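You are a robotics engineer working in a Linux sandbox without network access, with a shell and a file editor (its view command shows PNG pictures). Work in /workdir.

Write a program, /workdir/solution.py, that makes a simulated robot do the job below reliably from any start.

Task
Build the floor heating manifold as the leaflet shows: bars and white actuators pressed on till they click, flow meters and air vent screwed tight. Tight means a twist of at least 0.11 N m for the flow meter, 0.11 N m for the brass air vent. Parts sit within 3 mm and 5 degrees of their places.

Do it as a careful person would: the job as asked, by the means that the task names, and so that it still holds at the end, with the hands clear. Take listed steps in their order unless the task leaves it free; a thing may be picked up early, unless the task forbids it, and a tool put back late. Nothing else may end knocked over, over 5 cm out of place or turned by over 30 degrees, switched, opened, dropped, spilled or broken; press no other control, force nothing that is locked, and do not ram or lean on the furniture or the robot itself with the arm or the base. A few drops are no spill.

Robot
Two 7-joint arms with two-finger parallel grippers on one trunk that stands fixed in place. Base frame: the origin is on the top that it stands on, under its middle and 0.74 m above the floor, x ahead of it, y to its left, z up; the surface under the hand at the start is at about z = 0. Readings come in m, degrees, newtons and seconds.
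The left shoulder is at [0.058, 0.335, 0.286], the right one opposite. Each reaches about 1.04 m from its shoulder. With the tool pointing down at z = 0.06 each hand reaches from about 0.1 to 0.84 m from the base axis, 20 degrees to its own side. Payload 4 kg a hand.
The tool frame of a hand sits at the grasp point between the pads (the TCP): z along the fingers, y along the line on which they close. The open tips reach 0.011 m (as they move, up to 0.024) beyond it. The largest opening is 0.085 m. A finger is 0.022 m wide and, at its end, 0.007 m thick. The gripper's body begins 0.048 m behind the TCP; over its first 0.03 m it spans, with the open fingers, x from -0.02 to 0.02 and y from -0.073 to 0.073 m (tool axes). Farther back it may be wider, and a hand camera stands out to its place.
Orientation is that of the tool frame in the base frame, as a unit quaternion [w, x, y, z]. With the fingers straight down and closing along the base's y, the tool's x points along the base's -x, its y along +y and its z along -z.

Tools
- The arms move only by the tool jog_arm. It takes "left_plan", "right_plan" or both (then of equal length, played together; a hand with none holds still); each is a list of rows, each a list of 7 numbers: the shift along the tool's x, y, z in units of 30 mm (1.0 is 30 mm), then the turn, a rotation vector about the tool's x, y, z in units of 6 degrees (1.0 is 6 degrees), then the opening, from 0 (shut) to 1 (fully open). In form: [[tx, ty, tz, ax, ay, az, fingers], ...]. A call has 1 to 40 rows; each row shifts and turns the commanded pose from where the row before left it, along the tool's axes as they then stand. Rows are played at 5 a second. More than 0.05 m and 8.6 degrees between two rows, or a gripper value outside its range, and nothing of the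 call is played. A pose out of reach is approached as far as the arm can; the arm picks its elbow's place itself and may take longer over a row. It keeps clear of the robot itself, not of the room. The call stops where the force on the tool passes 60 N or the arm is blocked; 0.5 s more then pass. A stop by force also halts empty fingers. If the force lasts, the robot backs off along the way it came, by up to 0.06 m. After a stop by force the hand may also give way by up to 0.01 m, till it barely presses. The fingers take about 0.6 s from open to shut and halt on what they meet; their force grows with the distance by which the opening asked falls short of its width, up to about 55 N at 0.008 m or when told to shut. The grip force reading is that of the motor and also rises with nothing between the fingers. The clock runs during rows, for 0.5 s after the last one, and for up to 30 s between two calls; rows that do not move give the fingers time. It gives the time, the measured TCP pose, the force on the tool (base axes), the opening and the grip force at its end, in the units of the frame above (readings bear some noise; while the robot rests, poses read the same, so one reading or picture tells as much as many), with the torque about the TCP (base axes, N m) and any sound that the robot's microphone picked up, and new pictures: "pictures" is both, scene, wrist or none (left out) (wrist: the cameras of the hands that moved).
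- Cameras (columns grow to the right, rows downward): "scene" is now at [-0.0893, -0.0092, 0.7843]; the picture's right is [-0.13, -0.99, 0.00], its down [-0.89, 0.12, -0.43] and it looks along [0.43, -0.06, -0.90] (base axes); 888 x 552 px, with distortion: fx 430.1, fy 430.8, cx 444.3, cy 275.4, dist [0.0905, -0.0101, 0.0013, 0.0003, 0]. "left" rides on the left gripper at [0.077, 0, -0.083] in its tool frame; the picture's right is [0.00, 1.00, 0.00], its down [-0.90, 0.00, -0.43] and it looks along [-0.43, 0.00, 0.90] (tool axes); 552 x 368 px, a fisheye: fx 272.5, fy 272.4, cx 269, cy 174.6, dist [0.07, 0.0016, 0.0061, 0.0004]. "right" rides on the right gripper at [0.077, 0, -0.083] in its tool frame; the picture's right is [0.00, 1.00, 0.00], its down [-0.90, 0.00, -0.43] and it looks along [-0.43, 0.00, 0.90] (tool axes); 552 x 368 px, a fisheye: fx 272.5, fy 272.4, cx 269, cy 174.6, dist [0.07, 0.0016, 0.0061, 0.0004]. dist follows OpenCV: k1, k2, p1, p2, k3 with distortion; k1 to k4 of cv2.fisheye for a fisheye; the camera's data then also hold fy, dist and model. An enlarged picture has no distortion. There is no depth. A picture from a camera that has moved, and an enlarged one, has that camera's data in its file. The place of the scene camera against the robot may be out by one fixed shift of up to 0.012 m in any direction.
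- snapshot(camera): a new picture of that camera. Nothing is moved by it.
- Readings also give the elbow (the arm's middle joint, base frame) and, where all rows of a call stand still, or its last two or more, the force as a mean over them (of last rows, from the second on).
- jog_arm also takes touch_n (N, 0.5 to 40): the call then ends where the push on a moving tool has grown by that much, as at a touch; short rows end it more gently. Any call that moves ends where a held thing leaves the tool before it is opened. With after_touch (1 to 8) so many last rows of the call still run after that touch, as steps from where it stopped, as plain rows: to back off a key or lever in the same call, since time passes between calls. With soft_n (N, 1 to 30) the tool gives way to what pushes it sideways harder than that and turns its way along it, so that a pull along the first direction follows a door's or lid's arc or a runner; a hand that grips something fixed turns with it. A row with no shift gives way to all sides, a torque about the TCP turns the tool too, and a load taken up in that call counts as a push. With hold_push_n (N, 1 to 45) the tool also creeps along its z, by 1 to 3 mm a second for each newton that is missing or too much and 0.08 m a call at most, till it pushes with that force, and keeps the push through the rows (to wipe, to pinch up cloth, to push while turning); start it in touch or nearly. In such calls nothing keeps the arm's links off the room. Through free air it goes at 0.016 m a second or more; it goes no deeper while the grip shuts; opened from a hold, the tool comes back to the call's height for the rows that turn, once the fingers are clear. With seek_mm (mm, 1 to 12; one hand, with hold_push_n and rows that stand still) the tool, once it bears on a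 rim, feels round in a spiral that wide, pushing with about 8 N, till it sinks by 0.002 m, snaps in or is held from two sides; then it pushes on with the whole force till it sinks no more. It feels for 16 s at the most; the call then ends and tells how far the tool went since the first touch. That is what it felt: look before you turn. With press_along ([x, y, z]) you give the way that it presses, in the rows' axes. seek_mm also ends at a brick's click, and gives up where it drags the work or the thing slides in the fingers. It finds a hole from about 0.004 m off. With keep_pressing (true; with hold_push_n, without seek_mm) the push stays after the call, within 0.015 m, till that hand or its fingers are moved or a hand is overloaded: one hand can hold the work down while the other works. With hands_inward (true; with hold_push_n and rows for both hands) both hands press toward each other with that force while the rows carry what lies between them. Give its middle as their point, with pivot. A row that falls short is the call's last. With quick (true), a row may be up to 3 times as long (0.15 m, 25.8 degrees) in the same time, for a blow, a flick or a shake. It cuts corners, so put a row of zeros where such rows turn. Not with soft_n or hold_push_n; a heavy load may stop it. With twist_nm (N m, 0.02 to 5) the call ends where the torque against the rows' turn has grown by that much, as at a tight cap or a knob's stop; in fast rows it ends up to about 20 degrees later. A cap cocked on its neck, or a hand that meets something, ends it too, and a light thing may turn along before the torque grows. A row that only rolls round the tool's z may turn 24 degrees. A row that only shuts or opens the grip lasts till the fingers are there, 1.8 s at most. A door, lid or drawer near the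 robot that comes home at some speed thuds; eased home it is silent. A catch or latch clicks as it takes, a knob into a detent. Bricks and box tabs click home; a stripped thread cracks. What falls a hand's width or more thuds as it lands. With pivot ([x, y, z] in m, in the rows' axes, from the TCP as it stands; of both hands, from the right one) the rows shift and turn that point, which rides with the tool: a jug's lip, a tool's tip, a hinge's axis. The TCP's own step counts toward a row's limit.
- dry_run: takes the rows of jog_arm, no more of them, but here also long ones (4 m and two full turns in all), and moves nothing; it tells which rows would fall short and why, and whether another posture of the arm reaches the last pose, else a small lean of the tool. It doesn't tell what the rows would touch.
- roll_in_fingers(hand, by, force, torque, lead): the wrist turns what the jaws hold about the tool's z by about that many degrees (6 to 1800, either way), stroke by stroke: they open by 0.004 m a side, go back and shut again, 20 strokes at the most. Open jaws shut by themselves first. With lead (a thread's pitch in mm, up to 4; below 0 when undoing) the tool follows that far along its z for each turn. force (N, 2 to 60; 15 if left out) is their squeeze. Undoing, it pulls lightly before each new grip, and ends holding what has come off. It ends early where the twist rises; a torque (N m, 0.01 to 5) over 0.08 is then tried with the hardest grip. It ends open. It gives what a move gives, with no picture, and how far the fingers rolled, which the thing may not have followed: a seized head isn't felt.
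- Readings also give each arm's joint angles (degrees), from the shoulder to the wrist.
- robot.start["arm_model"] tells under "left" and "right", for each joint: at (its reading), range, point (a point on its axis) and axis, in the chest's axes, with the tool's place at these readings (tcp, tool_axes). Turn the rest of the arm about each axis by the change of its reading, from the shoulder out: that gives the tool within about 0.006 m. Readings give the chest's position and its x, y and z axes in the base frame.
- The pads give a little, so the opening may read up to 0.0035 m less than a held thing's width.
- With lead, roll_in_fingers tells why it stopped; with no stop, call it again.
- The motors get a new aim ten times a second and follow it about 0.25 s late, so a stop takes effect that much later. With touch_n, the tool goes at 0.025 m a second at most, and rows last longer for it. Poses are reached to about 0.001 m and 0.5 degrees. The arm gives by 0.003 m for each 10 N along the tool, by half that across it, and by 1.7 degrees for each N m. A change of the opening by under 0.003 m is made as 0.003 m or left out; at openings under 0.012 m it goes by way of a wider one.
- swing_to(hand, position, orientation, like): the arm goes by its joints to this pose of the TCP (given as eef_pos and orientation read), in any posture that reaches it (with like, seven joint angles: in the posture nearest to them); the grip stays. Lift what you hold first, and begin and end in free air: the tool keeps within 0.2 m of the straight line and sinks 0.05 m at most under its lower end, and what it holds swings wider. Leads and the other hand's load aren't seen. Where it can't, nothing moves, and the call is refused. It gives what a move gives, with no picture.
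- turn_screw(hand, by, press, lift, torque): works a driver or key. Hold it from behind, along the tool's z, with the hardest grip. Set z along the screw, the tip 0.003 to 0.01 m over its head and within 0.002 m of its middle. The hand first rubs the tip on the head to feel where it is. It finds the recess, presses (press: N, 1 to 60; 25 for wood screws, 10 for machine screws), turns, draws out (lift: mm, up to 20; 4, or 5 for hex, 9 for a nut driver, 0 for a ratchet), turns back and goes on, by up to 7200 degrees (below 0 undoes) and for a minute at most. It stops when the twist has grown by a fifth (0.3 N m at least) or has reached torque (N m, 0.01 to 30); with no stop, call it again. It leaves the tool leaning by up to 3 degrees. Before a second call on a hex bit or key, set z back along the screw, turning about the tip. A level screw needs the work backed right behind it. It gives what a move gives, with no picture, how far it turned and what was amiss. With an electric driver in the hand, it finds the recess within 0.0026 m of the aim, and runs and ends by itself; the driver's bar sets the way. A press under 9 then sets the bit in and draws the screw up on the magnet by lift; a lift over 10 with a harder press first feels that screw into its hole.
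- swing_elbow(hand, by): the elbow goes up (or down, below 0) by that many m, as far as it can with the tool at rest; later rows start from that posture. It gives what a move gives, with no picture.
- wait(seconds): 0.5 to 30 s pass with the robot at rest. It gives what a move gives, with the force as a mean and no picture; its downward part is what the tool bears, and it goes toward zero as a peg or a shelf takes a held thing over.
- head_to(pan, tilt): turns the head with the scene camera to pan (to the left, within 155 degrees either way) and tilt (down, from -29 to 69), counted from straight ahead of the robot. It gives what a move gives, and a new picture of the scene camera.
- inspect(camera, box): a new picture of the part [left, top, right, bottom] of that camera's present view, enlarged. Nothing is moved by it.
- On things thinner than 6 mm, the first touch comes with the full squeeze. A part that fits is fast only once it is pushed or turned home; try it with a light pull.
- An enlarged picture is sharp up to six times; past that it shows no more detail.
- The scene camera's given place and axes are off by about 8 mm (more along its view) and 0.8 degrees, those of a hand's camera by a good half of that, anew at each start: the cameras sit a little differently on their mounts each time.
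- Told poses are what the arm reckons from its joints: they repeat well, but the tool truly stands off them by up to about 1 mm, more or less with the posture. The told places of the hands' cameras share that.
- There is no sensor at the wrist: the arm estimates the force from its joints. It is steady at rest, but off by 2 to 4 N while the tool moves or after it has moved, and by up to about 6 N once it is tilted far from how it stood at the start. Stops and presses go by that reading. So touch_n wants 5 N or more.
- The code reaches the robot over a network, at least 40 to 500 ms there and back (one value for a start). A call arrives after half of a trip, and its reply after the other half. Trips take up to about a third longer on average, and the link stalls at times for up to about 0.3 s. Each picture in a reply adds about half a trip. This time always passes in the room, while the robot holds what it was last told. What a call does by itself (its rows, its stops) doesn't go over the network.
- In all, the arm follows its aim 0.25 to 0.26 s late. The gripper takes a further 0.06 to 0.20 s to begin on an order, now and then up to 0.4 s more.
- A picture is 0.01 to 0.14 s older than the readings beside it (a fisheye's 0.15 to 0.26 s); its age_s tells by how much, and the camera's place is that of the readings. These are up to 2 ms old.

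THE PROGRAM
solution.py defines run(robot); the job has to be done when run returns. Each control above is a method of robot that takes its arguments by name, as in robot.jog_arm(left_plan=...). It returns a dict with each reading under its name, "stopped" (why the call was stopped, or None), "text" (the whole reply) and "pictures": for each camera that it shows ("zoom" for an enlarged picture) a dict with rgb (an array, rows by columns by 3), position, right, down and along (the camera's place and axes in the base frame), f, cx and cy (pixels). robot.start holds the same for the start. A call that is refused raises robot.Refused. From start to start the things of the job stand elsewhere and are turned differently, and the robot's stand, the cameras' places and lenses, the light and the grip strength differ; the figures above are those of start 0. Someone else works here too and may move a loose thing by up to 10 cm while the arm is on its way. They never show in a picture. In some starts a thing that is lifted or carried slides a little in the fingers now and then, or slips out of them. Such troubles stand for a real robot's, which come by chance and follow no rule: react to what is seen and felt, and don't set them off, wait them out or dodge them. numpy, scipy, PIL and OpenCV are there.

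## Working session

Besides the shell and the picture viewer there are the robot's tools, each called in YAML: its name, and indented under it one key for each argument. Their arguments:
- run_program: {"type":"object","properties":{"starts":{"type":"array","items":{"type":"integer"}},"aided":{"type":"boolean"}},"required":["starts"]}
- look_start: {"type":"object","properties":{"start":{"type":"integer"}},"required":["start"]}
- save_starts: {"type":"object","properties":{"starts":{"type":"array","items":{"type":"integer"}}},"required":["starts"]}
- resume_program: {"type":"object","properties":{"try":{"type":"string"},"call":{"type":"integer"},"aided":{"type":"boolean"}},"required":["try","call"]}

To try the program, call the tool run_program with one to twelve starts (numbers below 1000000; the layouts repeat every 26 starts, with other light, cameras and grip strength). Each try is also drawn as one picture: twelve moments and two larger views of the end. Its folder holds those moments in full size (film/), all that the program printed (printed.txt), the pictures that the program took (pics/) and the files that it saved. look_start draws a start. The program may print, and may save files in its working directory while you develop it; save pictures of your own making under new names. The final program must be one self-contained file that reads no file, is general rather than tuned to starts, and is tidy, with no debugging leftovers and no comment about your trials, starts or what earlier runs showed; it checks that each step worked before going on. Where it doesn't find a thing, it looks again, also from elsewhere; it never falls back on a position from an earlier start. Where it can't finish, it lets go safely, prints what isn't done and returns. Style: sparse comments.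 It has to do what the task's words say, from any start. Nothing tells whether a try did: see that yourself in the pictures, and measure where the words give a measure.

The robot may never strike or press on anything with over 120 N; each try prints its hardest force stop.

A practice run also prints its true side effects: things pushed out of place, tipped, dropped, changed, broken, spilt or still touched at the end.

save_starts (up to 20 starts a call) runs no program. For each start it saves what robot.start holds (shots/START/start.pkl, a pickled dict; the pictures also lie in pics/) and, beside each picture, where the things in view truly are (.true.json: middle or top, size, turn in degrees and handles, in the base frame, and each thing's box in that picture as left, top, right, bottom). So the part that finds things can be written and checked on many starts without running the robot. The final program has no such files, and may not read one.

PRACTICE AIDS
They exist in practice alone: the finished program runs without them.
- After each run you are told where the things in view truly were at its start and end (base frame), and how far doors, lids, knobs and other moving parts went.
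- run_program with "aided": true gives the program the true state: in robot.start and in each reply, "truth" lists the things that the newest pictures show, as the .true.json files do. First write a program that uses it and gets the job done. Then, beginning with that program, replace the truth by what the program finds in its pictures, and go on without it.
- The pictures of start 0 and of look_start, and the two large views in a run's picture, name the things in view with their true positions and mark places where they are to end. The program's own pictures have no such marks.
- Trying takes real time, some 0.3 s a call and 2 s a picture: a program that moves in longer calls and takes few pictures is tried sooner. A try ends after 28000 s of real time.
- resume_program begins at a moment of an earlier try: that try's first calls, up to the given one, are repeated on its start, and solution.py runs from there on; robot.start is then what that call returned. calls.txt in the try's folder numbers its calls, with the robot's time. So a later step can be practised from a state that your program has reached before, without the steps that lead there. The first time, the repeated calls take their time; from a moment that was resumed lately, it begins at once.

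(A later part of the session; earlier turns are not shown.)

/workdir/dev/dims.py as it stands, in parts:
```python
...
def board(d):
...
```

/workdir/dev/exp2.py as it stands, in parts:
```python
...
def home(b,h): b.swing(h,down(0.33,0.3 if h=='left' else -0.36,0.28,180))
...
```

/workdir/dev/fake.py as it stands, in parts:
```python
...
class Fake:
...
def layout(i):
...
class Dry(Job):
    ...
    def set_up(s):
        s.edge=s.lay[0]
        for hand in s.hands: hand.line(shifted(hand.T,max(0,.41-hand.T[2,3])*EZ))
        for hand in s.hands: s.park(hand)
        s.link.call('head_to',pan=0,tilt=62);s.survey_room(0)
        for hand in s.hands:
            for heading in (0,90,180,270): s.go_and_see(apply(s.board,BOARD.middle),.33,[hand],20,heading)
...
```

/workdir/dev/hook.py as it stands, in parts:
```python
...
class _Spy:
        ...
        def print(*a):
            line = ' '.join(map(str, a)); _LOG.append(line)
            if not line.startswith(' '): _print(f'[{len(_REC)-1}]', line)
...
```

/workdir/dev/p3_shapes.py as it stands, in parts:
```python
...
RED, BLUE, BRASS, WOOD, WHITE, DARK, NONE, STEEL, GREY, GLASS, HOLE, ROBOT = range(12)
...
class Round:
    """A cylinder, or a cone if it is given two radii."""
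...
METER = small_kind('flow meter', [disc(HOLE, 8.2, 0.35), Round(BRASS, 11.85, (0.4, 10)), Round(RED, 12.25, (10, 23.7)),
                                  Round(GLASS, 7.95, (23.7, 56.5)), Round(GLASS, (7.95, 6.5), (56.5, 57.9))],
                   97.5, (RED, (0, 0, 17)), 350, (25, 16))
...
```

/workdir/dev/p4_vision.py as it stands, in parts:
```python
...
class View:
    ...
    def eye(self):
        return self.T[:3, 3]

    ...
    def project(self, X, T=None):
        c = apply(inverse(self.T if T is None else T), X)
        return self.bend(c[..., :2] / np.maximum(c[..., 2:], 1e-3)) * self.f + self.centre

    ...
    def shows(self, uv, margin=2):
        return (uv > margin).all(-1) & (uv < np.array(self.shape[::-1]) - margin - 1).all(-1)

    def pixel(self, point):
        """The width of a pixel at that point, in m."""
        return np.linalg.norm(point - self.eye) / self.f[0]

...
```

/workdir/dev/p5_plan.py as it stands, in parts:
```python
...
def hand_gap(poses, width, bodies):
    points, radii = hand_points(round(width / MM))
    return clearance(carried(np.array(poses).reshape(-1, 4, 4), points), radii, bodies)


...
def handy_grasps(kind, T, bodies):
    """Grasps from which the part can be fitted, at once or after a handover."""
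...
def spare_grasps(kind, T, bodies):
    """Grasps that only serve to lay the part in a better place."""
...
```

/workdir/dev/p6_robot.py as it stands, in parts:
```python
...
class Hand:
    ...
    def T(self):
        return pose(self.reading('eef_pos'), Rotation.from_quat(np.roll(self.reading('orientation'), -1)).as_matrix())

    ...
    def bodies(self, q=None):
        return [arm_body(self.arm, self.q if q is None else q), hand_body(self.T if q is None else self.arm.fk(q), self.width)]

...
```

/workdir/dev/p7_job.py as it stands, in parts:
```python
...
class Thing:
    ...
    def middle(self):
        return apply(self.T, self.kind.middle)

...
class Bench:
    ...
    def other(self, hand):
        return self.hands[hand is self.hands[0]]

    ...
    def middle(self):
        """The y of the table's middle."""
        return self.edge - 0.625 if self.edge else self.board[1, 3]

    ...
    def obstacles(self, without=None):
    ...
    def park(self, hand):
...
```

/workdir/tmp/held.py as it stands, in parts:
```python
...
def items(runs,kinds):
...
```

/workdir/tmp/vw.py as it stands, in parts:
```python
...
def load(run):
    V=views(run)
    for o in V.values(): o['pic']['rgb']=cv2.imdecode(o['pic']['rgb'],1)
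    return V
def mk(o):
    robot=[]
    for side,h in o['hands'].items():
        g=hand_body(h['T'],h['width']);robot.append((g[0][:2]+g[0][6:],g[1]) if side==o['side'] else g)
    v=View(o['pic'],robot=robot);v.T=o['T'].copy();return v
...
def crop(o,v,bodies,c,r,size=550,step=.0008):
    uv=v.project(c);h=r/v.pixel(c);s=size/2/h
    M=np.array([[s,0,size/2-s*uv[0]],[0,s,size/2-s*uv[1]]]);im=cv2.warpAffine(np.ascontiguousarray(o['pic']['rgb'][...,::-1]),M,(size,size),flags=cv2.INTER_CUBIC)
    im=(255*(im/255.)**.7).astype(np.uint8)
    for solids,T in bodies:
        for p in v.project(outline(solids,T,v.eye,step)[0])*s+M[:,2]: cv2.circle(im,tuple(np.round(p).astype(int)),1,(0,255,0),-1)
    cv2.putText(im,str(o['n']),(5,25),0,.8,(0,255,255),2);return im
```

```bash
cd /workdir && sed -n 321,620p dev/p7_job.py; cat dev/hook.py dev/fake.py
```

```text
        return plans

    def grip(self, thing, fitters, roll=0):
        """Shuts a hand on the part where it lies, if possible so that it gets to one of the fitters, and gives that hand."""
        kind, bodies = thing.kind, self.obstacles(thing)
        plans = self.plan_grip(thing, handy_grasps(kind, thing.T, bodies), roll, fitters)
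        if all(plan[0] > 6 for plan in plans):
            plans += self.plan_grip(thing, spare_grasps(kind, thing.T, bodies), roll, self.hands)
        for _, hand, some, ways in sorted(plans, key=lambda plan: plan[0]):
            other = self.other(hand)
            if first_route(self.mover(hand, some[0][2], beside=other.bodies(other.home)), hand.q, ways):
                break
        else:
            raise Trouble(f'there is no way to grip the {kind.name}')
        self.park(other)
        hand.fingers(some[0][2])
        G, width, _, _ = some[self.travel(hand, ways)]
        grasp = inverse(thing.T) @ G
        self.approach(hand, thing, grasp, from_above([G])[0])
        G = thing.T @ grasp
        if hand.touch(G, 10) and gap(hand.T, G)[0] > 3 * MM:
            raise Trouble(f'the fingers met something over the {kind.name}')
        hand.take(kind, inverse(grasp), width)
        self.loose = [each for each in self.loose if each is not thing]
        return hand

    def free_places(self, height, room):
        """Places over the table with their costs; the dearest are those over the board."""
        points = np.array([(x, y, height) for x in (0.22, 0.28, 0.34) for y in self.middle + np.arange(-0.45, 0.46, 0.05)])
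        outside = np.abs(apply(inverse(self.board), points)[:, 1]) - 0.15
        return points, 2.5 * ramp(outside, room, 0) + (points[:, 1] / 0.3) ** 2

    def hand_over(self, giver):
        """Passes the part to the other hand, which takes it from its top; gives that hand, or None if it cannot be done."""
        taker, kind = self.other(giver), giver.kind
        opening = kind.top_width + 16 * MM
        places = [(point, cost + (z - 0.14) / 0.05) for z in (0.14, 0.2, 0.26) for point, cost in zip(*self.free_places(z, 0.06))]
        options = []
        for B, cost in takings(kind, giver.held)[:2]:
            poses, costs = map(np.array, zip(*meetings(B, taker.sign, places)))
            first = np.argsort(costs)[:400]
            poses, costs = poses[first], costs[first] + cost
            index, Q, cost = self.mover(giver, beside=taker.bodies(taker.home)).ways_in(poses, costs, -0.07 * poses[:, None, :3, 2], most=100)
            costs = np.full(len(poses), np.inf)
            np.minimum.at(costs, index, cost)
            met = np.flatnonzero(np.isfinite(costs))
            goals = poses[met] @ B
            ways = self.mover(taker, opening, beside=[]).ways_in(goals, costs[met], -0.09 * goals[:, None, :3, 2])
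            for total, k, goal in self.ranked(taker, ways)[:40:3]:
                q = Q[index == met[k]][cost[index == met[k]].argmin()]
                q = giver.arm.track(np.array([q]), poses[met[k]], 12)[0][0]
                mover = self.mover(taker, opening, beside=[*giver.bodies(q), (kind.solids, poses[met[k]] @ giver.held)])
                if mover.gap(np.array([goal]))[0] > TRANSIT and mover.route(taker.home, goal):
                    options.append((total, q))
                    break
        if not options:
            return None
        self.park(taker)
        self.travel(giver, [(total, 0, q) for total, q in sorted(options, key=lambda option: option[0])])
        self.check_held(giver)
        choices = takings(kind, giver.held)
        goals = np.array([giver.T @ B for B, _ in choices]).reshape(-1, 4, 4)
        taker.fingers(opening)
        ways = self.mover(taker, beside=giver.bodies()).ways_in(goals, [cost for _, cost in choices], -0.09 * goals[:, None, :3, 2])
        grasp = inverse(giver.held) @ choices[self.travel(taker, self.ranked(taker, ways))][0]
        taker.trail.append(taker.T)
        taker.line(giver.T @ giver.held @ grasp @ pose(-0.045 * EZ))
        before = giver.held
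        self.check_held(giver, [self.view(taker, apply(giver.T @ giver.held, kind.middle), kind.size + 0.02)])
        if apart(kind, before, giver.held) > (5 * MM if kind.spins else 10 * MM):
            raise Trouble(f'the {kind.name} has slid in the fingers')
        G = giver.T @ giver.held @ grasp
        taker.line(G @ pose(-0.03 * EZ))
        if taker.touch(G, 10) and gap(taker.T, G)[0] > 3 * MM:
            raise Trouble(f'the hands met over the {kind.name}')
        giver.check_load()
        held = inverse(grasp)
        taker.take(kind, pose(held[:3, 3], frame(held[:3, 2], EY)) if kind.spins else held, kind.top_width)
        taker.trail.clear()
        giver.trail.append(giver.T @ pose(-0.07 * EZ))
        giver.let_go(14 * MM)
        giver.back_out()
        self.park(giver)
        return taker

    def put_down(self, hand):
        """Lays the part on the table, well away from other things and within the reach of both hands."""
        kind, goals, costs = hand.kind, [], []
        points, _ = self.free_places(0, 0.1)
        bodies = [*self.obstacles(), *(body for each in self.hands for body in each.bodies(each.home))]
        rooms = clearance(points[:, None] + 0.01 * EZ, kind.size, bodies, 0.06)
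        for (G, cost), yaw, point, room in ((*a, *b) for a in itertools.product(layings(kind, hand.held, hand.width), range(0, 360, 45))
                                            for b in zip(points, rooms) if b[1] > 0.01):
            goals.append(pose(point) @ turned(EZ, yaw) @ G)
            costs.append(cost + (point[1] / 0.25) ** 2 - 50 * room)
        if not goals:
            raise Trouble(f'there is no place to put the {kind.name} down')
        goals, costs = np.array(goals)[np.argsort(costs)[:400]], np.sort(costs)[:400]
        self.park(self.other(hand))
        ways = self.mover(hand, hand.width + 12 * MM).ways_in(shifted(goals, 2 * MM * EZ), costs, from_above(goals))
        G = goals[self.travel(hand, self.ranked(hand, ways))]
        hand.trail.append(hand.T)
        hand.line(shifted(G, 0.03 * EZ))
        hand.trail.append(hand.T)
        hand.touch(shifted(G, -4 * MM * EZ), 7)
        self.loose.append(Thing(kind, G @ hand.held, 2, False))
        hand.let_go(12 * MM)
        hand.back_out()

    def ways_to_seat(self, hand, kind, held, seat):
        """The poses that the part may take on its seat, and the ranked ways of this hand to bring it there."""
        seats = [seat @ turned(EZ, a) for a in (range(0, 360, 30) if kind.spins else [0])]
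        goals = [self.board @ each @ inverse(held) for each in seats]
        other = self.other(hand)
        mover = Mover(hand.arm, [*self.obstacles(), *other.bodies(other.home)], kind.top_width + 10 * MM, apply(held, kind.skin))
        return seats, self.ranked(hand, mover.ways_in(goals, np.zeros(len(goals)), [0.1 * EZ, HOVER * EZ], 180 * (kind in SCREWED)))

    def fetch(self, kind, seat):
        """A hand that holds a part of that kind from its top and can reach the seat."""
        fitters = [hand for hand in self.hands
                   if any(self.ways_to_seat(hand, kind, inverse(G), seat)[1] for G, _ in fitting_grasps(kind, [EY])[:2])]
        if self.holder() and self.attempt % 3 == 2:
            self.put_down(self.holder())
        for _ in range(4):
            hand = self.holder() or self.grip(self.find(kind), fitters)
            hand.back_out()
            self.check_held(hand)
            if hand.held[2, 2] > -0.85 and self.other(hand) in fitters:
                hand = self.hand_over(hand) or hand
            if hand.held[2, 2] < -0.85 and self.ways_to_seat(hand, kind, hand.held, seat)[1]:
                return hand
            self.put_down(hand)
        raise Trouble(f'the {kind.name} cannot be taken in a way that suits its fitting')

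    def refit_board(self, view, others=()):
        """The board's pose as this view has it, by all that is built on it."""
        whole = Kind('manifold', [solid for solids, T in self.manifold() for solid in moved(solids, inverse(self.board) @ T)], [], [], 0, 4)
        return fit([view], whole, self.board, [1.5, 1.5, 1, 0.1, 0.1, 0.3], [3, 2, 1.2, 0.8], [*others, *(thing.body for thing in self.loose)])

    def set_on(self, hand, seat):
        """Lowers the part onto its seat till it touches, and gives the seat's pose as the hand's camera has it."""
        kind = hand.kind
        seats, ways = self.ways_to_seat(hand, kind, hand.held, seat)
        self.park(self.other(hand))
        self.at_seat, self.rolled, self.tight, self.link.clicked = True, 0, False, False
        seat = seats[self.travel(hand, ways)]
        hand.trail.append(hand.T)
        self.check_held(hand)
        target = self.board @ seat
        for _ in range(4):
            hand.line(shifted(target, HOVER * EZ) @ inverse(hand.held))
            view = self.check_held(hand)
            target = self.refit_board(view, hand.load()) @ seat
            if apart(kind, hand.T @ hand.held, shifted(target, HOVER * EZ)) < (2 if kind.spins else 5) * MM:
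                break
        hand.line(shifted(target, (REST[kind] + 8) * MM * EZ) @ inverse(hand.held), 0.01)
        hand.touch(shifted(target, (REST[kind] - 7) * MM * EZ) @ inverse(hand.held), 8)
        if self.height(hand, target) > REST[kind] + 3:
            hand.hold(15, seek_mm=4)
            hand.relax()
        if self.height(hand, target) > REST[kind] + (4 if kind.spins else 11):
            raise Trouble(f'the {kind.name} stands {self.height(hand, target):.0f} mm over its seat')
        return target

    @staticmethod
    def height(hand, target):
        return ((hand.T @ hand.held)[2, 3] - target[2, 3]) / MM

    def press(self, hand):
        """Presses the held part home till it clicks."""
        if not self.link.clicked:
            hand.hold(45)
        for _ in range(14):
            if not self.link.clicked and hand.reading('wrist_force')[2] < 54:
                hand.play([shifted(hand.T, -2 * MM * EZ)])
        hand.relax()
        if not self.link.clicked:
            raise Trouble(f'the {hand.kind.name} did not click')

    def start_thread(self, hand, target):
        """Gives the held part its first turn about its own axis, then sets the open hand true over it."""
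        start = hand.T
        axis = pose((start @ hand.held)[:3, 3])
        hand.play([axis @ turned(EZ, -a) @ inverse(axis) @ start for a in range(7, 141, 7)], hold_push_n=8)
        hand.relax()
        true = pose([*target[:2, 3], hand.T[2, 3] + 2 * MM], frame(-EZ, start[:3, 1]))
        hand.let_go(9 * MM)
        hand.line(true)

    def roll(self, hand, by, **options):
        """Rolls the part in the fingers, and tells whether it held the torque asked for."""
        hand.kind = None
        reply = self.link.call('roll_in_fingers', hand=hand.side, by=by, lead=np.copysign(2, by), force=25, **options)
        hand.opening = hand.width
        if hand.width < 0.01:
            raise Trouble('the fingers found nothing to turn')
        self.rolled += np.copysign(reply['fingers rolled'], by)
        return 'torque asked for' in str(reply['stopped'])

    def tighten(self, hand, kind):
        """Screws the part on till it holds the torque at the end of its thread; where it jams sooner, it is eased back."""
        for _ in range(6):
            if self.roll(hand, 720, torque=0.2):
                self.tight = self.rolled > 750
                if self.tight:
                    return
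                self.roll(hand, -120)
        raise Trouble(f'the {kind.name} does not come tight')

    def on_seat(self, kind, seat):
        """The part that a hand's camera sees standing on that seat, or None."""
        middle = apply(self.board @ seat, kind.middle)
        view = self.view(self.go_and_see(middle, 0.25, lean=38), middle, kind.size + 0.08)
        view.T = self.board @ inverse(self.refit_board(view)) @ view.T
        fits = [fit([view], kind, shifted(self.board @ seat, lift * MM * EZ), [0.7, 0.7, 3, 1, 1, 0.5], [4, 3, 2, 1.2, 0.8], self.manifold())
                for lift in (0, REST[kind])]
        score, T = max(((rate(view, kind, T, self.manifold())[0], T) for T in fits), key=lambda item: item[0])
        lift = np.clip((T - self.board @ seat)[2, 3], 0, REST[kind] * MM)
        return Thing(kind, shifted(self.board @ seat, lift * EZ), score, True) if score > 0.6 * max(LEAST[kind], 0.4) else None

    def fasten(self, kind, seat):
        """Brings a part onto the seat, or takes up the one that was left loose there, and makes it fast."""
        standing = self.on_seat(kind, seat) if self.at_seat and not self.holder() else None
        if standing:
            hand = self.grip(standing, self.hands, 180 * (kind in SCREWED))
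        else:
            hand = self.fetch(kind, seat)
            target = self.set_on(hand, seat)
            if kind in SCREWED:
                self.start_thread(hand, target)
        hand.trail = [shifted(hand.T, 0.09 * EZ)]
        if kind in SCREWED:
            self.tighten(hand, kind)
        else:
            self.press(hand)
        hand.let_go(11 * MM)
        hand.back_out()

    def is_fast(self, kind):
        return self.at_seat and (self.tight if kind in SCREWED else self.link.clicked)

    def build(self):
        """Does the next step."""
        kind, seat = STEPS[len(self.fitted)]
        if not self.is_fast(kind):
            self.fasten(kind, seat)
        if not self.is_fast(kind):
            raise Trouble(f'the {kind.name} came loose again')
        self.fitted.append((kind, seat))
        self.at_seat = False

    def recover(self):
        """Opens the hands that carry nothing, and brings both into free air."""
        for hand in sorted(self.hands, key=lambda hand: bool(hand.kind)):
            if not hand.kind and hand.opening == 0:
                hand.let_go(11 * MM)
            hand.back_out()

    def persist(self, name, step, tries):
        """Tries a step till it works, and tells whether it did."""
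        for self.attempt in range(tries):
            try:
                self.recover()
                step()
                return True
            except Trouble as trouble:
                print(f'{name}: {trouble}')
                self.lost = getattr(trouble, 'place', self.lost)
        return False

    def finish(self):
        for hand in self.hands:
            if hand.kind:
                self.put_down(hand)
            self.park(hand)


def run(robot):
    job = Job(robot)
    if job.persist('looking round', job.set_up, 3):
        for kind, _ in STEPS:
            if not job.persist(kind.name, job.build, 8):
                break
    job.persist('clearing the hands', job.finish, 4)
    left = [kind.name for kind, _ in STEPS[len(job.fitted):]]
    print('Not fitted: ' + ', '.join(left) if left else 'The manifold is built.')


# ---- dev hook
import pickle, time, traceback, os, sys
np.set_printoptions(suppress=True, precision=1, linewidth=220)
_NAMES = {'red manifold bar': RED_BAR, 'blue manifold bar': BLUE_BAR, 'flow meter': METER, 'valve actuator': ACTUATOR, 'brass air vent': VENT}
_REC, _TRUTH, _JOB = [], [[]], []
def _pack(r):
    r = dict(r)
    if r.get('pictures'):
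        r['pictures'] = {c: {**p, 'rgb': cv2.imencode('.png', np.asarray(p['rgb']), [cv2.IMWRITE_PNG_COMPRESSION, 1])[1]} for c, p in r['pictures'].items()}
    return r
class _Spy:
    def __init__(s, robot):
        s.robot, s.start, s.Refused = robot, robot.start, robot.Refused
        _REC.append(('start', {}, _pack(robot.start)))
    def __getattr__(s, name):
        def f(**k):
            try: r = getattr(s.robot, name)(**k)
            except s.Refused as e:
                _REC.append((name, k, str(e))); print(f'      [{len(_REC)-1}] refused', name, str(e)[:100]); raise
            _REC.append((name, k, _pack(r)))
            if r.get('pictures') and 'truth' in r: _TRUTH[0] = r['truth']
            odd = [l[:170] for l in r.get('text', '').split('\n') if l.startswith(('stopped', 'heard', 'fingers rolled')) or 'leant' in l or 'out of reach' in l or 'left the' in l]
            if odd: print(f'      [{len(_REC)-1}]', name, *odd)
            return r
        return f
def _err(kind, T):
    m = apply(T, kind.middle if kind.spins else [-.005, 0, .001])
    c = [t for t in _TRUTH[0] if _NAMES.get(t['name']) is kind]
    if not c: return ''
    t = min(c, key=lambda t: np.linalg.norm(t['centre'] - m))
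    return f"err {(m - t['centre']) * 1000} tilt {angle(T[:3, 2], EZ):.1f}/{t['tilt']}"
def _wrap(cls, name, after):
    f = getattr(cls, name)
    def g(self, *a, **k):
        t = time.process_time()
        try: r = f(self, *a, **k)
        except Trouble as e:
            print(f'  [{len(_REC)-1}] {name} FAILED {e}'); raise
        text = after(self, r, *a, **k)
        if text is not None: print(f"  [{len(_REC)-1}] {self.link.state.get('time_s', 0):.0f}s cpu {time.process_time()-t:.1f} {name} {text}")
        return r
    setattr(cls, name, g)
def _held(h): return f'{h.side} w {h.width*1000:.1f} p {h.held[:3,3]*1000} axis {np.degrees(h.held[:3,2] if h.kind.spins else h.held[:3,0])}' if h.kind else 'empty'
_wrap(Bench, 'observe', lambda s, r, v: ''.join(f"\n        {t.kind.name} {t.score:.2f} {'close' if t.close else ''} {t.middle*1000} {_err(t.kind, t.T)}" for t in s.loose if v.pixel(np.array([.3,0,0])) > 1.5*MM and v.eye[2] > .7 or np.linalg.norm(t.middle[:2] - v.at_height(np.array(v.shape[::-1])/2, 0)[:2]) < .15))
_wrap(Bench, 'survey_room', lambda s, r, v: f'edge {s.edge} board {None if s.board is None else s.board[:3,3]*1000} leaflet {None if s.leaflet is None else s.leaflet[:3,3]*1000}')
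_wrap(Bench, 'calibrate', lambda s, r, h, d: f'{h.side} {h.correction[:3,3]*1000} {np.degrees(rotvec(h.correction))*10}/10 board {s.board[:3,3]*1000} {np.degrees(rotvec(s.board))[2]:.2f}')
_wrap(Bench, 'set_up', lambda s, r: f'scene {s.scene_correction[:3,3]*1000} {np.degrees(rotvec(s.scene_correction))}')
_wrap(Bench, 'travel', lambda s, r, h, w: f'{h.side} {h.T[:3,3]*1000} z {h.T[:3,2]*10} q {h.q.round()} cost {w[0][0]:.2f} n {len(w)}' if os.path.exists('/workdir/dev/verbose') else None)
_wrap(Job, 'approach', lambda s, r, h, t, g, v: f'{t.kind.name} {_err(t.kind, t.T)} F {h.reading("wrist_force")}')
_wrap(Job, 'grip', lambda s, r, *a: _held(r))
_wrap(Job, 'check_held', lambda s, r, h, more=(): f'{_held(h)} score {rate(r, h.kind, h.T @ h.held)[0]:.2f} {_err(h.kind, h.T @ h.held)}')
_wrap(Job, 'hand_over', lambda s, r, h: r and f'{_held(r)} at {r.T[:3,3]*1000}')
_wrap(Job, 'put_down', lambda s, r, h: f'{h.T[:3,3]*1000}')
_wrap(Job, 'refit_board', lambda s, r, *a: f'{(r[:3,3]-s.board[:3,3])*1000}')
_wrap(Job, 'set_on', lambda s, r, h, seat: f'{h.side} over seat {((h.T @ h.held)[:3,3]-r[:3,3])*1000} F {h.reading("wrist_force")} q {h.q.round()}')
_wrap(Job, 'press', lambda s, r, h: f'z {(h.T @ h.held)[2,3]*1000:.1f}')
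_wrap(Job, 'start_thread', lambda s, r, h, t: f'{(h.T[:3,3]-t[:3,3])*1000} q {h.q.round()}')
_wrap(Job, 'tighten', lambda s, r, h, k: f'{h.T[:3,3]*1000} q {h.q.round()}')
_wrap(Job, 'on_seat', lambda s, r, kind, seat: 'NONE' if r is None else f'score {r.score:.2f} lift {(r.T - s.board @ seat)[2,3]*1000:.1f} {_err(kind, r.T)}')
_wrap(Job, 'build', lambda s, r: f'======== {s.fitted[-1][0].name} DONE rolled {s.rolled}')
_OUT, _view = [], Bench.view
def _noted(s, hand=None, target=None, radius=0):
    v = _view(s, hand, target, radius); r = _REC[-1][2]
    _OUT.append(dict(n=len(_REC)-1, by=sys._getframe(1).f_code.co_name, side=hand and hand.side, pic=list(r['pictures'].values())[0], T=v.T.copy(), truth=r.get('truth'), board=s.board, leaflet=s.leaflet, fitted=len(s.fitted), pan=s.link.state['head pan, tilt'][0],
       hands={h.side: dict(T=h.T, q=h.q, width=h.width, kind=h.kind and h.kind.name, held=h.held, mount=h.mount, correction=h.correction) for h in s.hands}))
    return v
Bench.view = _noted
_run, _print, _LOG = run, print, []
def run(robot):
    global print
    t = time.time()
    if type(robot).__name__ != 'Replay':
        def print(*a):
            line = ' '.join(map(str, a)); _LOG.append(line)
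            if not line.startswith(' '): _print(f'[{len(_REC)-1}]', line)
    try: _run(_Spy(robot))
    except Exception:
        print(traceback.format_exc())
    finally:
        print(f'calls {len(_REC)-1} cpu {time.process_time():.0f} wall {time.time()-t:.0f}')
        if type(robot).__name__ != 'Replay':
            open('log.txt', 'w').write('\n'.join(_LOG)); pickle.dump((_REC, _OUT), open('rec.pkl', 'wb'))
# kinematic stand-in for the robot: catches plain errors and planning failures; vision is replaced by the layout's truth
import sys,pickle,json,time
src=''.join(open(f'/workdir/dev/{f}.py').read() for f in 'p1_geom p2_arm p3_shapes p4_vision p5_plan p6_robot p7_job'.split())
exec(compile(src,'/workdir/solution.py','exec'))
np.set_printoptions(suppress=True,precision=1,linewidth=200)
NAMES={'red manifold bar':RED_BAR,'blue manifold bar':BLUE_BAR,'flow meter':METER,'valve actuator':ACTUATOR,'brass air vent':VENT}

class Refused(Exception): pass
class Fake:
    Refused=Refused
    def __init__(s,i):
        s.start=pickle.load(open(f'/workdir/shots/{i}/start.pkl','rb'));s.st={k:v for k,v in s.start.items() if k!='pictures'}
        s.arm={h:Arm(s.start['arm_model'][h],pose(s.start['chest position'])) for h in('left','right')};s.n=0;s.expect=0;s.deg=0
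    def put(s,h,q):
        T=s.arm[h].fk(q);s.st.update({h+'_joint angles':q,h+'_eef_pos':T[:3,3],h+'_orientation':np.roll(Rotation.from_matrix(T[:3,:3]).as_quat(),1)})
    def reply(s,**k): s.n+=1;return {**s.st,'stopped':None,**k}
    def swing_to(s,hand,position,orientation,like):
        s.deg+=np.abs(np.array(like)-s.st[hand+'_joint angles']).max();s.put(hand,np.array(like));return s.reply()
    def head_to(s,pan,tilt): s.st['head pan, tilt']=[pan,tilt];return s.reply()
    def jog_arm(s,left_plan=None,right_plan=None,**o):
        h='left' if left_plan else 'right';rows=left_plan or right_plan;a=s.arm[h];q=np.array([s.st[h+'_joint angles']],float);T=a.fk(q[0]);stop=None
        for r in rows:
            assert np.linalg.norm(r[:3])*.03<=.05 and np.linalg.norm(r[3:6])*6<=8.6 and 0<=r[6]<=1,r
            T=T@pose(np.array(r[:3])*.03,rotation(np.radians(np.array(r[3:6])*6)));q,ok=a.track(q,T)
            if a.room(q)[0]<0: print('      JOINT LIMIT',h,q.round());stop='limit';break
        s.put(h,q[0]);s.st[h+'_wrist_force']=[0,0,0];g=rows[-1][6]*.085
        if g>0 or s.expect: s.st[h+'_grip_width']=g or s.expect;s.expect=0
        return s.reply(heard='snap' if o.get('hold_push_n') else None,stopped=stop)
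    def roll_in_fingers(s,**k): return s.reply(**{'fingers rolled':abs(k['by']),'stopped':'torque asked for'})
def layout(i):
    F,th,e=pickle.load(open(f'/workdir/tmp/lay{i}.pkl','rb'));L=[]
    for t in th:
        k=NAMES.get(t['name'])
        if k:
            T=turned(EZ,t['yaw']+180*(k in(VENT,ACTUATOR)))@k.rests[(0 if t['tilt']>40 else -1)]
            m=apply(T,k.middle if k.spins else [-.005,0,.001]);T=pose([*(t['centre']-m)[:2],0])@T;L.append(Thing(k,T,1,True))
    t=([t for t in th if 'leaf' in t['name']]+[dict(centre=[.58,e-.625,0],yaw=-90)])[0];lf=pose([*t['centre'][:2],0],turn(EZ,t['yaw']+90))@pose([-.0965,0,0])
    B=[T for n,T in F if n=='board'][0];d=[];w=[]
    for n,T in F:
        k=[k for k in PARTS if k.name==n]
        if k:
            m=apply(T,k[0].middle);x=min((t.middle-m for t in L if t.kind is k[0]),key=np.linalg.norm)
            if np.linalg.norm(x)<.03: d.append(x);w.append(1/(.01+np.linalg.norm(m-B[:3,3])**2))
    return e,pose((B[:3,3]+np.average(d,0,w))*[1,1,0]),lf,L
class Dry(Job):
    def view(s,*a): return None
    def survey_room(s,v): s.edge,s.board,s.leaflet,s.loose=s.lay
    def set_up(s):
        s.edge=s.lay[0]
        for hand in s.hands: hand.line(shifted(hand.T,max(0,.41-hand.T[2,3])*EZ))
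        for hand in s.hands: s.park(hand)
        s.link.call('head_to',pan=0,tilt=62);s.survey_room(0)
        for hand in s.hands:
            for heading in (0,90,180,270): s.go_and_see(apply(s.board,BOARD.middle),.33,[hand],20,heading)
    def find(s,kind):
        ts=[t for t in s.loose if t.kind is kind]
        if not ts: raise KeyError
        t=max(ts,key=lambda t:t.score+s.random.random());s.go_and_see(t.middle,.2+kind.size);return t
    def check_held(s,*a): pass
    def approach(s,hand,thing,grasp,vias):
        for via in vias: hand.line(shifted(thing.T@grasp,via));hand.trail.append(hand.T)
    def refit_board(s,*a): return s.board
    def on_seat(s,*a): return None
    def height(s,*a): return 0
_take=Hand.take
def take(s,kind,held,width):
    s.link.robot.expect=width;_take(s,kind,held,width)
    print(f'    {s.side} takes {kind.name} at',s.T[:3,3]*1000,'tilt %.0f'%angle(s.T[:3,2],-EZ),'held',held[:3,3]*1000,'%.0f'%angle(held[:3,2],-EZ),s.q.round())
Hand.take=take
_travel=Bench.travel
def travel(s,hand,ways):
    try: return _travel(s,hand,ways)
    except Trouble:
        m=s.mover(hand);print('   PROBLEM travel from',sys._getframe(1).f_code.co_name,hand.side,'n',len(ways),'q',hand.q.round(),'gap',m.arm_gap(np.array([hand.q]))*1000,m.tool_gap(hand.T[None])*1000,'other',s.other(hand).T[:3,3]*1000,s.other(hand).T[:3,2],s.other(hand).q.round(),[(q.round(),m.gap(np.array([q]))*1000) for _,_,q in ways[:2]]);raise
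Bench.travel=travel
if __name__=='__main__':
  for i in map(int,sys.argv[1:]):
    t0=time.time();r=Fake(i);job=Dry(r);job.lay=layout(i);print('layout',i,'edge %.2f'%job.lay[0])
    if not job.persist('PROBLEM setup',job.set_up,3): continue
    for kind,seat_ in STEPS:
        try:
            if not job.persist('PROBLEM '+kind.name,job.build,3): print('FAILED');job.fitted.append((kind,seat_))
        except KeyError: print('    missing',kind.name);job.fitted.append((kind,seat_))
    print('  calls',r.n,'swing s %.0f'%(r.deg/22),'time %.0f'%(time.time()-t0))
```

```bash
cd /workdir && export OPENBLAS_NUM_THREADS=1 && cat tmp/l6.py; (python3 dev/fake.py 6 9 10 11 > tmp/fa.txt 2>&1 &) ; python3 dev/fake.py 12 13 14 15 > tmp/fb.txt 2>&1; sleep 20; grep -v takes tmp/fa.txt tmp/fb.txt | cut -c1-220
```

```text
import sys;sys.argv=['x'];__name__='x';exec(open('/workdir/dev/fake.py').read())
r=Fake(6);job=Dry(r);job.lay=layout(6);job.set_up()
for h in job.hands: job.park(h)
print([h.home.round() for h in job.hands],job.edge,job.board[:3,3])
for t in job.loose: print(t.kind.name,t.middle*1000,t.T[:3,2])
t=min((t for t in job.loose if t.kind is METER),key=lambda t:t.middle[0]);bodies=job.obstacles(t)
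for name,ch in (('handy',handy_grasps(METER,t.T,bodies)),('spare',spare_grasps(METER,t.T,bodies))):
    print(name,len(ch))
    for hand in job.hands:
        other=job.other(hand);G=np.array([c[0] for c in ch]);m=job.mover(hand,ch[0][2],t,other.bodies(other.home))
        a=hand_gap(G,ch[0][2],m.bodies);b=m.tool_gap(shifted(G,from_above(G)[:,0]));idx,Q,c=hand.arm.postures(G);ag=m.arm_gap(Q) if len(Q) else np.zeros(0)
        best=np.full(len(G),-1.);np.maximum.at(best,idx,ag)
        for i in np.argsort(-np.minimum(np.minimum(a,b),best))[:4]: print('  ',hand.side,'z',G[i,:3,2]*10,'x',G[i,:3,0]*10,'hand gap %.0f via gap %.0f arm gap %.0f'%(a[i]*1e3,b[i]*1e3,best[i]*1e3))
tmp/fb.txt:layout 12 edge 0.42
tmp/fb.txt:  calls 402 swing s 370 time 74
tmp/fb.txt:layout 13 edge 0.43
tmp/fb.txt:  calls 363 swing s 316 time 65
tmp/fb.txt:layout 14 edge 0.64
tmp/fb.txt:  calls 389 swing s 366 time 72
tmp/fb.txt:layout 15 edge 0.45
tmp/fb.txt:  calls 377 swing s 325 time 78
```

View /workdir/shots/6/pics/000_scene.png

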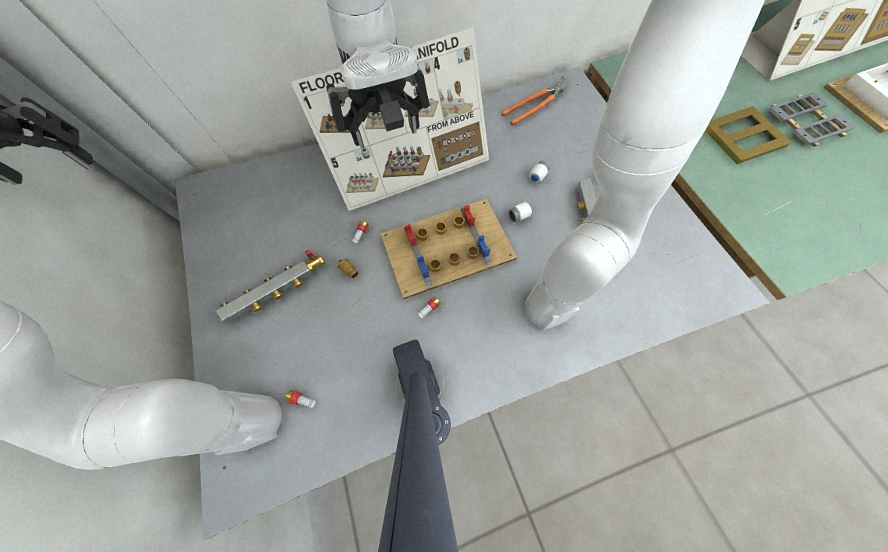

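```bash
cd /workdir && export OPENBLAS_NUM_THREADS=1 && sleep 30; grep -v takes tmp/fa.txt | cut -c1-220; python3 tmp/l6.py
```

```text
layout 6 edge 0.44
PROBLEM flow meter: there is no way to grip the flow meter
PROBLEM flow meter: there is no way to grip the flow meter
PROBLEM flow meter: there is no way to grip the flow meter
PROBLEM flow meter: there is no way to grip the flow meter
PROBLEM flow meter: there is no way to grip the flow meter
FAILED
  calls 322 swing s 295 time 71
layout 9 edge 0.43
  calls 353 swing s 320 time 62
layout 10 edge 0.45
    missing actuator
  calls 341 swing s 330 time 68
layout 11 edge 0.55
PROBLEM flow meter: there is no way to grip the flow meter
PROBLEM flow meter: there is no way to grip the flow meter
PROBLEM flow meter: there is no way to grip the flow meter
FAILED
  calls 318 swing s 293 time 117
[array([  7., -10.,   0.,  94.,   0.,  95.,  -7.]), array([-49.,   8.,   0.,  78.,  -0.,  95.,  50.])] 0.4360000000000001 [ 0.3 -0.2 -0. ]
red bar [335.1 248.   17.1] [1.  0.3 0.2]
blue bar [ 218.  -548.1   17.1] [-0.3 -0.9  0.2]
flow meter [410.   24.   11.5] [-0.7  0.7 -0.1]
actuator [ 339. -660.   20.] [0.2 1.  0. ]
flow meter [ 63.  239.   11.5] [-0.7 -0.7 -0.1]
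actuator [ 410. -488.   20.] [-0.6  0.8  0. ]
flow meter [154.  -74.   11.5] [-0.4  0.9 -0.1]
actuator [ 313. -387.   20.] [ 0.1 -1.   0. ]
air vent [322.   78.   14.7] [0.9 0.4 0. ]
handy 19
   left z [ 4.   4.6 -7.9] x [5.2 6.  6.1] hand gap 30 via gap 30 arm gap -3
   left z [ 0.9  1.  -9.9] x [6.5 7.5 1.3] hand gap 30 via gap 30 arm gap -1000
   left z [-0.9 -1.  -9.9] x [ 6.5  7.5 -1.3] hand gap 30 via gap 30 arm gap -1000
   left z [ 0.9  1.  -9.9] x [-6.5 -7.5 -1.3] hand gap 30 via gap 30 arm gap -1000
   right z [ 4.   4.6 -7.9] x [5.2 6.  6.1] hand gap -1 via gap 29 arm gap 17
   right z [ 2.5  2.9 -9.2] x [-6.1 -7.  -3.8] hand gap -2 via gap 19 arm gap 30
   right z [-0.7  2.3 -9.7] x [-6.5 -7.5 -1.3] hand gap -10 via gap 2 arm gap 30
   right z [-0.7  2.3 -9.7] x [6.5 7.5 1.3] hand gap -10 via gap 2 arm gap 30
spare 26
   left z [ 4.   4.6 -7.9] x [-5.2 -6.  -6.1] hand gap 30 via gap 24 arm gap 9
   left z [ 4.   4.6 -7.9] x [5.2 6.  6.1] hand gap 30 via gap 30 arm gap -4
   left z [ 0.9  1.  -9.9] x [ 7.5 -6.6  0. ] hand gap 30 via gap 30 arm gap -1000
   left z [ 0.9  1.  -9.9] x [-7.5  6.6  0. ] hand gap 30 via gap 30 arm gap -1000
   right z [ 0.9  1.  -9.9] x [-6.5 -7.5 -1.3] hand gap -2 via gap 0 arm gap 19
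   right z [ 4.   4.6 -7.9] x [5.2 6.  6.1] hand gap -4 via gap 29 arm gap 17
   right z [ 4.   4.6 -7.9] x [-5.2 -6.  -6.1] hand gap -4 via gap 24 arm gap 18
   right z [ 2.5  2.9 -9.2] x [-6.1 -7.  -3.8] hand gap -8 via gap 19 arm gap 30
```

View /workdir/shots/11/pics/000_scene.png

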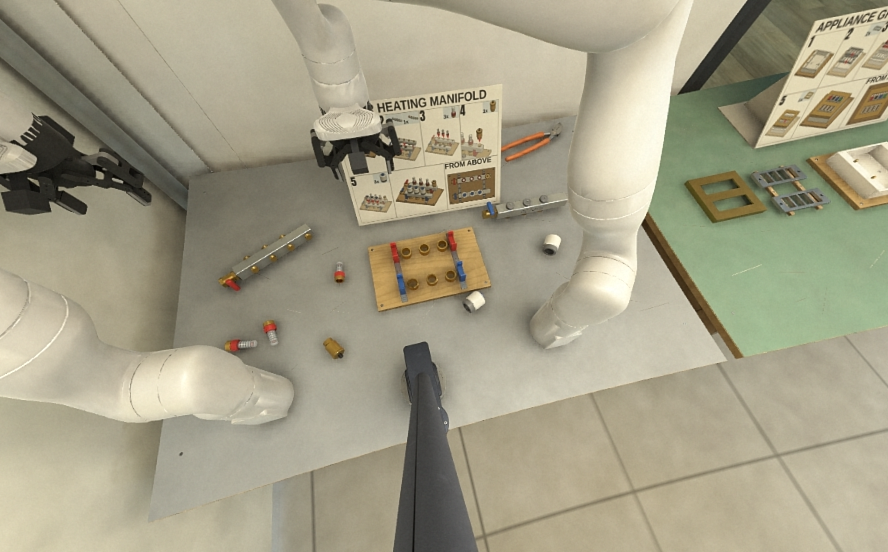

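```bash
cd /workdir && export OPENBLAS_NUM_THREADS=1 && sed -e 's/Fake(6)/Fake(11)/; s/layout(6)/layout(11)/' tmp/l6.py > tmp/l11.py; python3 tmp/l11.py; (python3 dev/fake.py 17 18 19 20 > tmp/fa.txt 2>&1 &) ; python3 dev/fake.py 21 22 24 25 > tmp/fb.txt 2>&1; sleep 20; grep -v takes tmp/fa.txt tmp/fb.txt | cut -c1-220
```

```text
[array([ -4., -10.,   0.,  95.,   0.,  95.,   4.]), array([-34.,  -3.,   0.,  89.,   0.,  94.,  34.])] 0.5520000000000003 [ 0.3 -0.1 -0. ]
red bar [418.9 325.9  17.1] [-0.9 -0.5  0.2]
blue bar [ 409.  -385.    30.1] [0. 0. 1.]
flow meter [205.  326.   11.5] [-1.  -0.2 -0.1]
actuator [ 278. -421.   20.] [ 0.8 -0.6  0. ]
flow meter [332.  156.   11.5] [ 1.  -0.1 -0.1]
actuator [ 165. -167.   20.] [0.9 0.4 0. ]
flow meter [194.  390.   11.5] [-0.1 -1.  -0.1]
actuator [  93. -487.   20.] [-1.  -0.3  0. ]
air vent [130.  187.   14.7] [-0.8 -0.5  0. ]
handy 19
   left z [-0.7 -6.  -7.9] x [-1.  -7.9  6.1] hand gap 30 via gap -1 arm gap -52
   left z [-0.7 -6.  -7.9] x [ 1.   7.9 -6.1] hand gap 20 via gap -26 arm gap -52
   left z [-0.5 -3.8 -9.2] x [-1.1 -9.2  3.8] hand gap 30 via gap 30 arm gap -67
   left z [-0.5 -3.8 -9.2] x [ 1.1  9.2 -3.8] hand gap 30 via gap 22 arm gap -67
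   right z [-1.9  1.5 -9.7] x [1.2 9.8 1.3] hand gap 30 via gap 30 arm gap 30
   right z [-1.9  1.5 -9.7] x [-1.2 -9.8 -1.3] hand gap 30 via gap 30 arm gap 30
   right z [ 0.2  1.3 -9.9] x [1.2 9.8 1.3] hand gap 23 via gap 15 arm gap 21
   right z [ 0.2  1.3 -9.9] x [-1.2 -9.8 -1.3] hand gap 23 via gap 10 arm gap 21
spare 26
   left z [-0.7 -6.  -7.9] x [-1.  -7.9  6.1] hand gap 30 via gap -1 arm gap -52
   left z [-0.7 -6.  -7.9] x [ 1.   7.9 -6.1] hand gap 20 via gap -26 arm gap -52
   left z [-0.5 -3.8 -9.2] x [-1.1 -9.2  3.8] hand gap 30 via gap 30 arm gap -67
   left z [-0.5 -3.8 -9.2] x [ 1.1  9.2 -3.8] hand gap 30 via gap 22 arm gap -67
   right z [-1.9  1.5 -9.7] x [-1.2 -9.8 -1.3] hand gap 30 via gap 30 arm gap 30
   right z [-1.9  1.5 -9.7] x [1.2 9.8 1.3] hand gap 30 via gap 30 arm gap 30
   right z [ 0.2  1.3 -9.9] x [-1.2 -9.8 -1.3] hand gap 15 via gap 9 arm gap 18
   right z [ 0.2  1.3 -9.9] x [1.2 9.8 1.3] hand gap 15 via gap 9 arm gap 18
tmp/fa.txt:layout 17 edge 0.55
tmp/fa.txt:  calls 372 swing s 322 time 71
tmp/fa.txt:layout 18 edge 0.36
tmp/fa.txt:  calls 363 swing s 316 time 63
tmp/fa.txt:layout 19 edge 0.43
tmp/fa.txt:  calls 356 swing s 292 time 63
tmp/fa.txt:layout 20 edge 0.67
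tmp/fa.txt:  calls 372 swing s 320 time 67
tmp/fb.txt:layout 21 edge 0.44
tmp/fb.txt:  calls 379 swing s 342 time 69
tmp/fb.txt:layout 22 edge 0.41
tmp/fb.txt:  calls 373 swing s 332 time 66
tmp/fb.txt:layout 24 edge 0.70
tmp/fb.txt:  calls 386 swing s 360 time 66
tmp/fb.txt:layout 25 edge 0.42
tmp/fb.txt:  calls 383 swing s 324 time 76
```

```bash
cd /workdir && export OPENBLAS_NUM_THREADS=1 && cat > tmp/l6b.py <<'E'
import sys;L=int(sys.argv[1]);sys.argv=['x'];__name__='x';exec(open('/workdir/dev/fake.py').read())
r=Fake(L);job=Dry(r);job.lay=layout(L);job.set_up()
for h in job.hands: job.park(h)
print([h.home.round() for h in job.hands],job.edge,job.board[:3,3],[h.arm.shoulder*1000 for h in job.hands])
t=min((t for t in job.loose if t.kind is METER),key=lambda t:t.middle[0]);bodies=job.obstacles(t)
hand=job.hands[1];other=job.hands[0];ob=other.bodies(other.home)
for name,ch in (('handy',handy_grasps(METER,t.T,bodies)),('spare',spare_grasps(METER,t.T,bodies))):
    for G,w,o,c in ch:
        g=[hand_gap(G,o,[([s],ob[0][1])])[0]*1000 for s in ob[0][0]]+[hand_gap(G,o,[ob[1]])[0]*1000,hand_gap(G,o,bodies)[0]*1000]
        if min(g)>-12: print(name,G[:3,3]*1000,G[:3,2]*10,G[:3,0]*10,'w %.0f o %.0f c %.1f'%(w*1000,o*1000,c),np.array(g))
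E
python3 tmp/l6b.py 6
```

```text
[array([  7., -10.,   0.,  94.,   0.,  95.,  -7.]), array([-49.,   8.,   0.,  78.,  -0.,  95.,  50.])] 0.4360000000000001 [ 0.3 -0.2 -0. ] [array([ 59.9, 330.1, 285.7]), array([  59.9, -329.9,  285.7])]
handy [ 69.8 246.9  29.5] [ 2.5  2.9 -9.2] [-6.1 -7.  -3.8] w 25 o 45 c 2.8 [-2.3 30.  30.  30.  30.  30. ]
handy [ 75.6 247.2  32.7] [-0.7  2.3 -9.7] [6.5 7.5 1.3] w 25 o 45 c 2.3 [-9.9 30.  30.  30.  30.  30. ]
handy [ 75.6 247.2  32.7] [-0.7  2.3 -9.7] [-6.5 -7.5 -1.3] w 25 o 45 c 2.7 [-9.9 30.  30.  30.  30.  30. ]
handy [ 66.3 242.8  29.2] [ 4.   4.6 -7.9] [5.2 6.  6.1] w 25 o 45 c 6.0 [-0.6 30.  30.  30.  30.  30. ]
spare [ 64.9 241.1  29.1] [ 0.9  1.  -9.9] [-6.5 -7.5 -1.3] w 25 o 45 c 5.8 [-9.9 20.8 30.  30.  30.  30. ]
spare [ 69.8 246.9  29.5] [ 2.5  2.9 -9.2] [-6.1 -7.  -3.8] w 25 o 45 c 6.7 [-2.3 30.  30.  30.  30.  30. ]
spare [ 75.6 247.2  32.7] [-0.7  2.3 -9.7] [6.5 7.5 1.3] w 25 o 45 c 7.3 [-9.9 30.  30.  30.  30.  30. ]
spare [ 75.6 247.2  32.7] [-0.7  2.3 -9.7] [-6.5 -7.5 -1.3] w 25 o 45 c 7.7 [-9.9 30.  30.  30.  30.  30. ]
spare [ 66.3 242.8  29.2] [ 4.   4.6 -7.9] [5.2 6.  6.1] w 25 o 45 c 8.0 [-0.6 30.  30.  30.  30.  30. ]
spare [ 66.3 242.8  29.2] [ 4.   4.6 -7.9] [-5.2 -6.  -6.1] w 25 o 45 c 9.7 [-0.6 30.  30.  30.  30.  30. ]
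spare [ 55.5 230.4  29.7] [ 0.9  1.  -9.9] [-6.5 -7.5 -1.3] w 16 o 36 c 6.9 [-2.1 28.5 30.  30.  30.  30. ]
```

```bash
cd /workdir && export OPENBLAS_NUM_THREADS=1 && cat tmp/vw.py; cat dev/lib.py | head -30
```

```text
exec(open('/workdir/dev/replay.py').read())
KIND={k.name:k for k in PARTS}
def views(run):
    f=f'/workdir/tmp/views_{run}.pkl'
    return {o['n']:o for o in (pickle.load(open(f,'rb')) if os.path.exists(f) else pickle.load(open(f'/workdir/runs/{run}/rec.pkl','rb'))[1])}
def load(run):
    V=views(run)
    for o in V.values(): o['pic']['rgb']=cv2.imdecode(o['pic']['rgb'],1)
    return V
def mk(o):
    robot=[]
    for side,h in o['hands'].items():
        g=hand_body(h['T'],h['width']);robot.append((g[0][:2]+g[0][6:],g[1]) if side==o['side'] else g)
    v=View(o['pic'],robot=robot);v.T=o['T'].copy();return v
def truth(o,kind,m):
    c=[t for t in o['truth'] if _NAMES.get(t['name']) is kind]
    return min(c,key=lambda t:np.linalg.norm(t['centre']-m))
def true_pose(o,kind,near):
    t=truth(o,kind,apply(near,kind.middle))
    if kind.spins:
        yaw=t['yaw']+180*(kind is not METER);ax=turn(EZ,yaw)@turn(EY,t['tilt'])@EZ
        R=frame(ax,near[:3,1]);return pose(t['centre']-R@kind.middle,R)
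    x=turn(EZ,t['yaw'])@EX
    return shifted(near,t['centre']-apply(near,[-.005,0,.001]))
def crop(o,v,bodies,c,r,size=550,step=.0008):
    uv=v.project(c);h=r/v.pixel(c);s=size/2/h
    M=np.array([[s,0,size/2-s*uv[0]],[0,s,size/2-s*uv[1]]]);im=cv2.warpAffine(np.ascontiguousarray(o['pic']['rgb'][...,::-1]),M,(size,size),flags=cv2.INTER_CUBIC)
    im=(255*(im/255.)**.7).astype(np.uint8)
    for solids,T in bodies:
        for p in v.project(outline(solids,T,v.eye,step)[0])*s+M[:,2]: cv2.circle(im,tuple(np.round(p).astype(int)),1,(0,255,0),-1)
    cv2.putText(im,str(o['n']),(5,25),0,.8,(0,255,255),2);return im
import pickle,json,time,sys,os,glob
for _f in ('p1_geom','p2_arm','p3_shapes','p4_vision','p5_plan'):
    if os.path.exists(f'/workdir/dev/{_f}.py'): exec(compile(open(f'/workdir/dev/{_f}.py').read(),_f,'exec'))
np.set_printoptions(suppress=True,precision=2,linewidth=200)
def draw(view,bodies,rgb,scale=1,col=(0,255,0),im=None,step=.002):
    if im is None: im=cv2.resize(np.ascontiguousarray(rgb[:,:,::-1]),None,fx=scale,fy=scale,interpolation=cv2.INTER_CUBIC)
    for solids,T in bodies:
        P=outline(solids,T,view.eye,step)[0]
        P=P[(P-view.eye)@view.T[:3,2]>0.01]
        for p in view.project(P):
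            if abs(p).max()<5000: cv2.circle(im,tuple(np.round((p+.5)*scale-.5).astype(int)),0,col,-1)
    return im
def mont(ims,cols,out='/workdir/tmp/m.png'):
    h=max(i.shape[0] for i in ims); w=max(i.shape[1] for i in ims)
    M=np.zeros(((len(ims)+cols-1)//cols*h,cols*w,3),np.uint8)
    for k,i in enumerate(ims): M[k//cols*h:k//cols*h+i.shape[0],k%cols*w:k%cols*w+i.shape[1]]=i
    cv2.imwrite(out,M)
def classes(v):
    c=v.colours;im=np.full((*v.shape,3),110.)
    for k,col in ((RED,(0,0,255)),(BLUE,(255,80,0)),(BRASS,(0,220,255)),(WHITE,(255,255,255)),(DARK,(0,0,0))):
        im=im*(1-c[k][...,None])+c[k][...,None]*np.array(col)
    return im.astype(np.uint8)
```

```bash
cd /workdir && export OPENBLAS_NUM_THREADS=1 && cat > tmp/foot.py <<'E'
exec(open('/workdir/tmp/vw.py').read())
ims=[]
for run in ('016_start1','016_start2','016_start4','016_start7'):
    V=load(run)
    for sy in (.33,-.33):
        c=np.array([.06,sy,.06]);best=None
        for n,o in V.items():
            if o['side'] is None: continue
            v=mk(o);uv=v.project(c)
            if (c-v.eye)@v.T[:3,2]>0 and v.shows(uv,60):
                p=v.pixel(c)
                if best is None or p<best[0]: best=(p,o,v)
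        if best: ims.append(crop(best[1],best[2],[([Round(ROBOT,46,(0,160),(60,sy*1000,0))],np.eye(4))],c,.11,450,.003))
print(len(ims))
import math
H=[np.hstack(ims[i:i+3]+[np.zeros_like(ims[0])]*(3-len(ims[i:i+3]))) for i in range(0,len(ims),3)]
cv2.imwrite('/workdir/tmp/m.png',np.vstack(H))
E
python3 tmp/foot.py
```

```text
8
```

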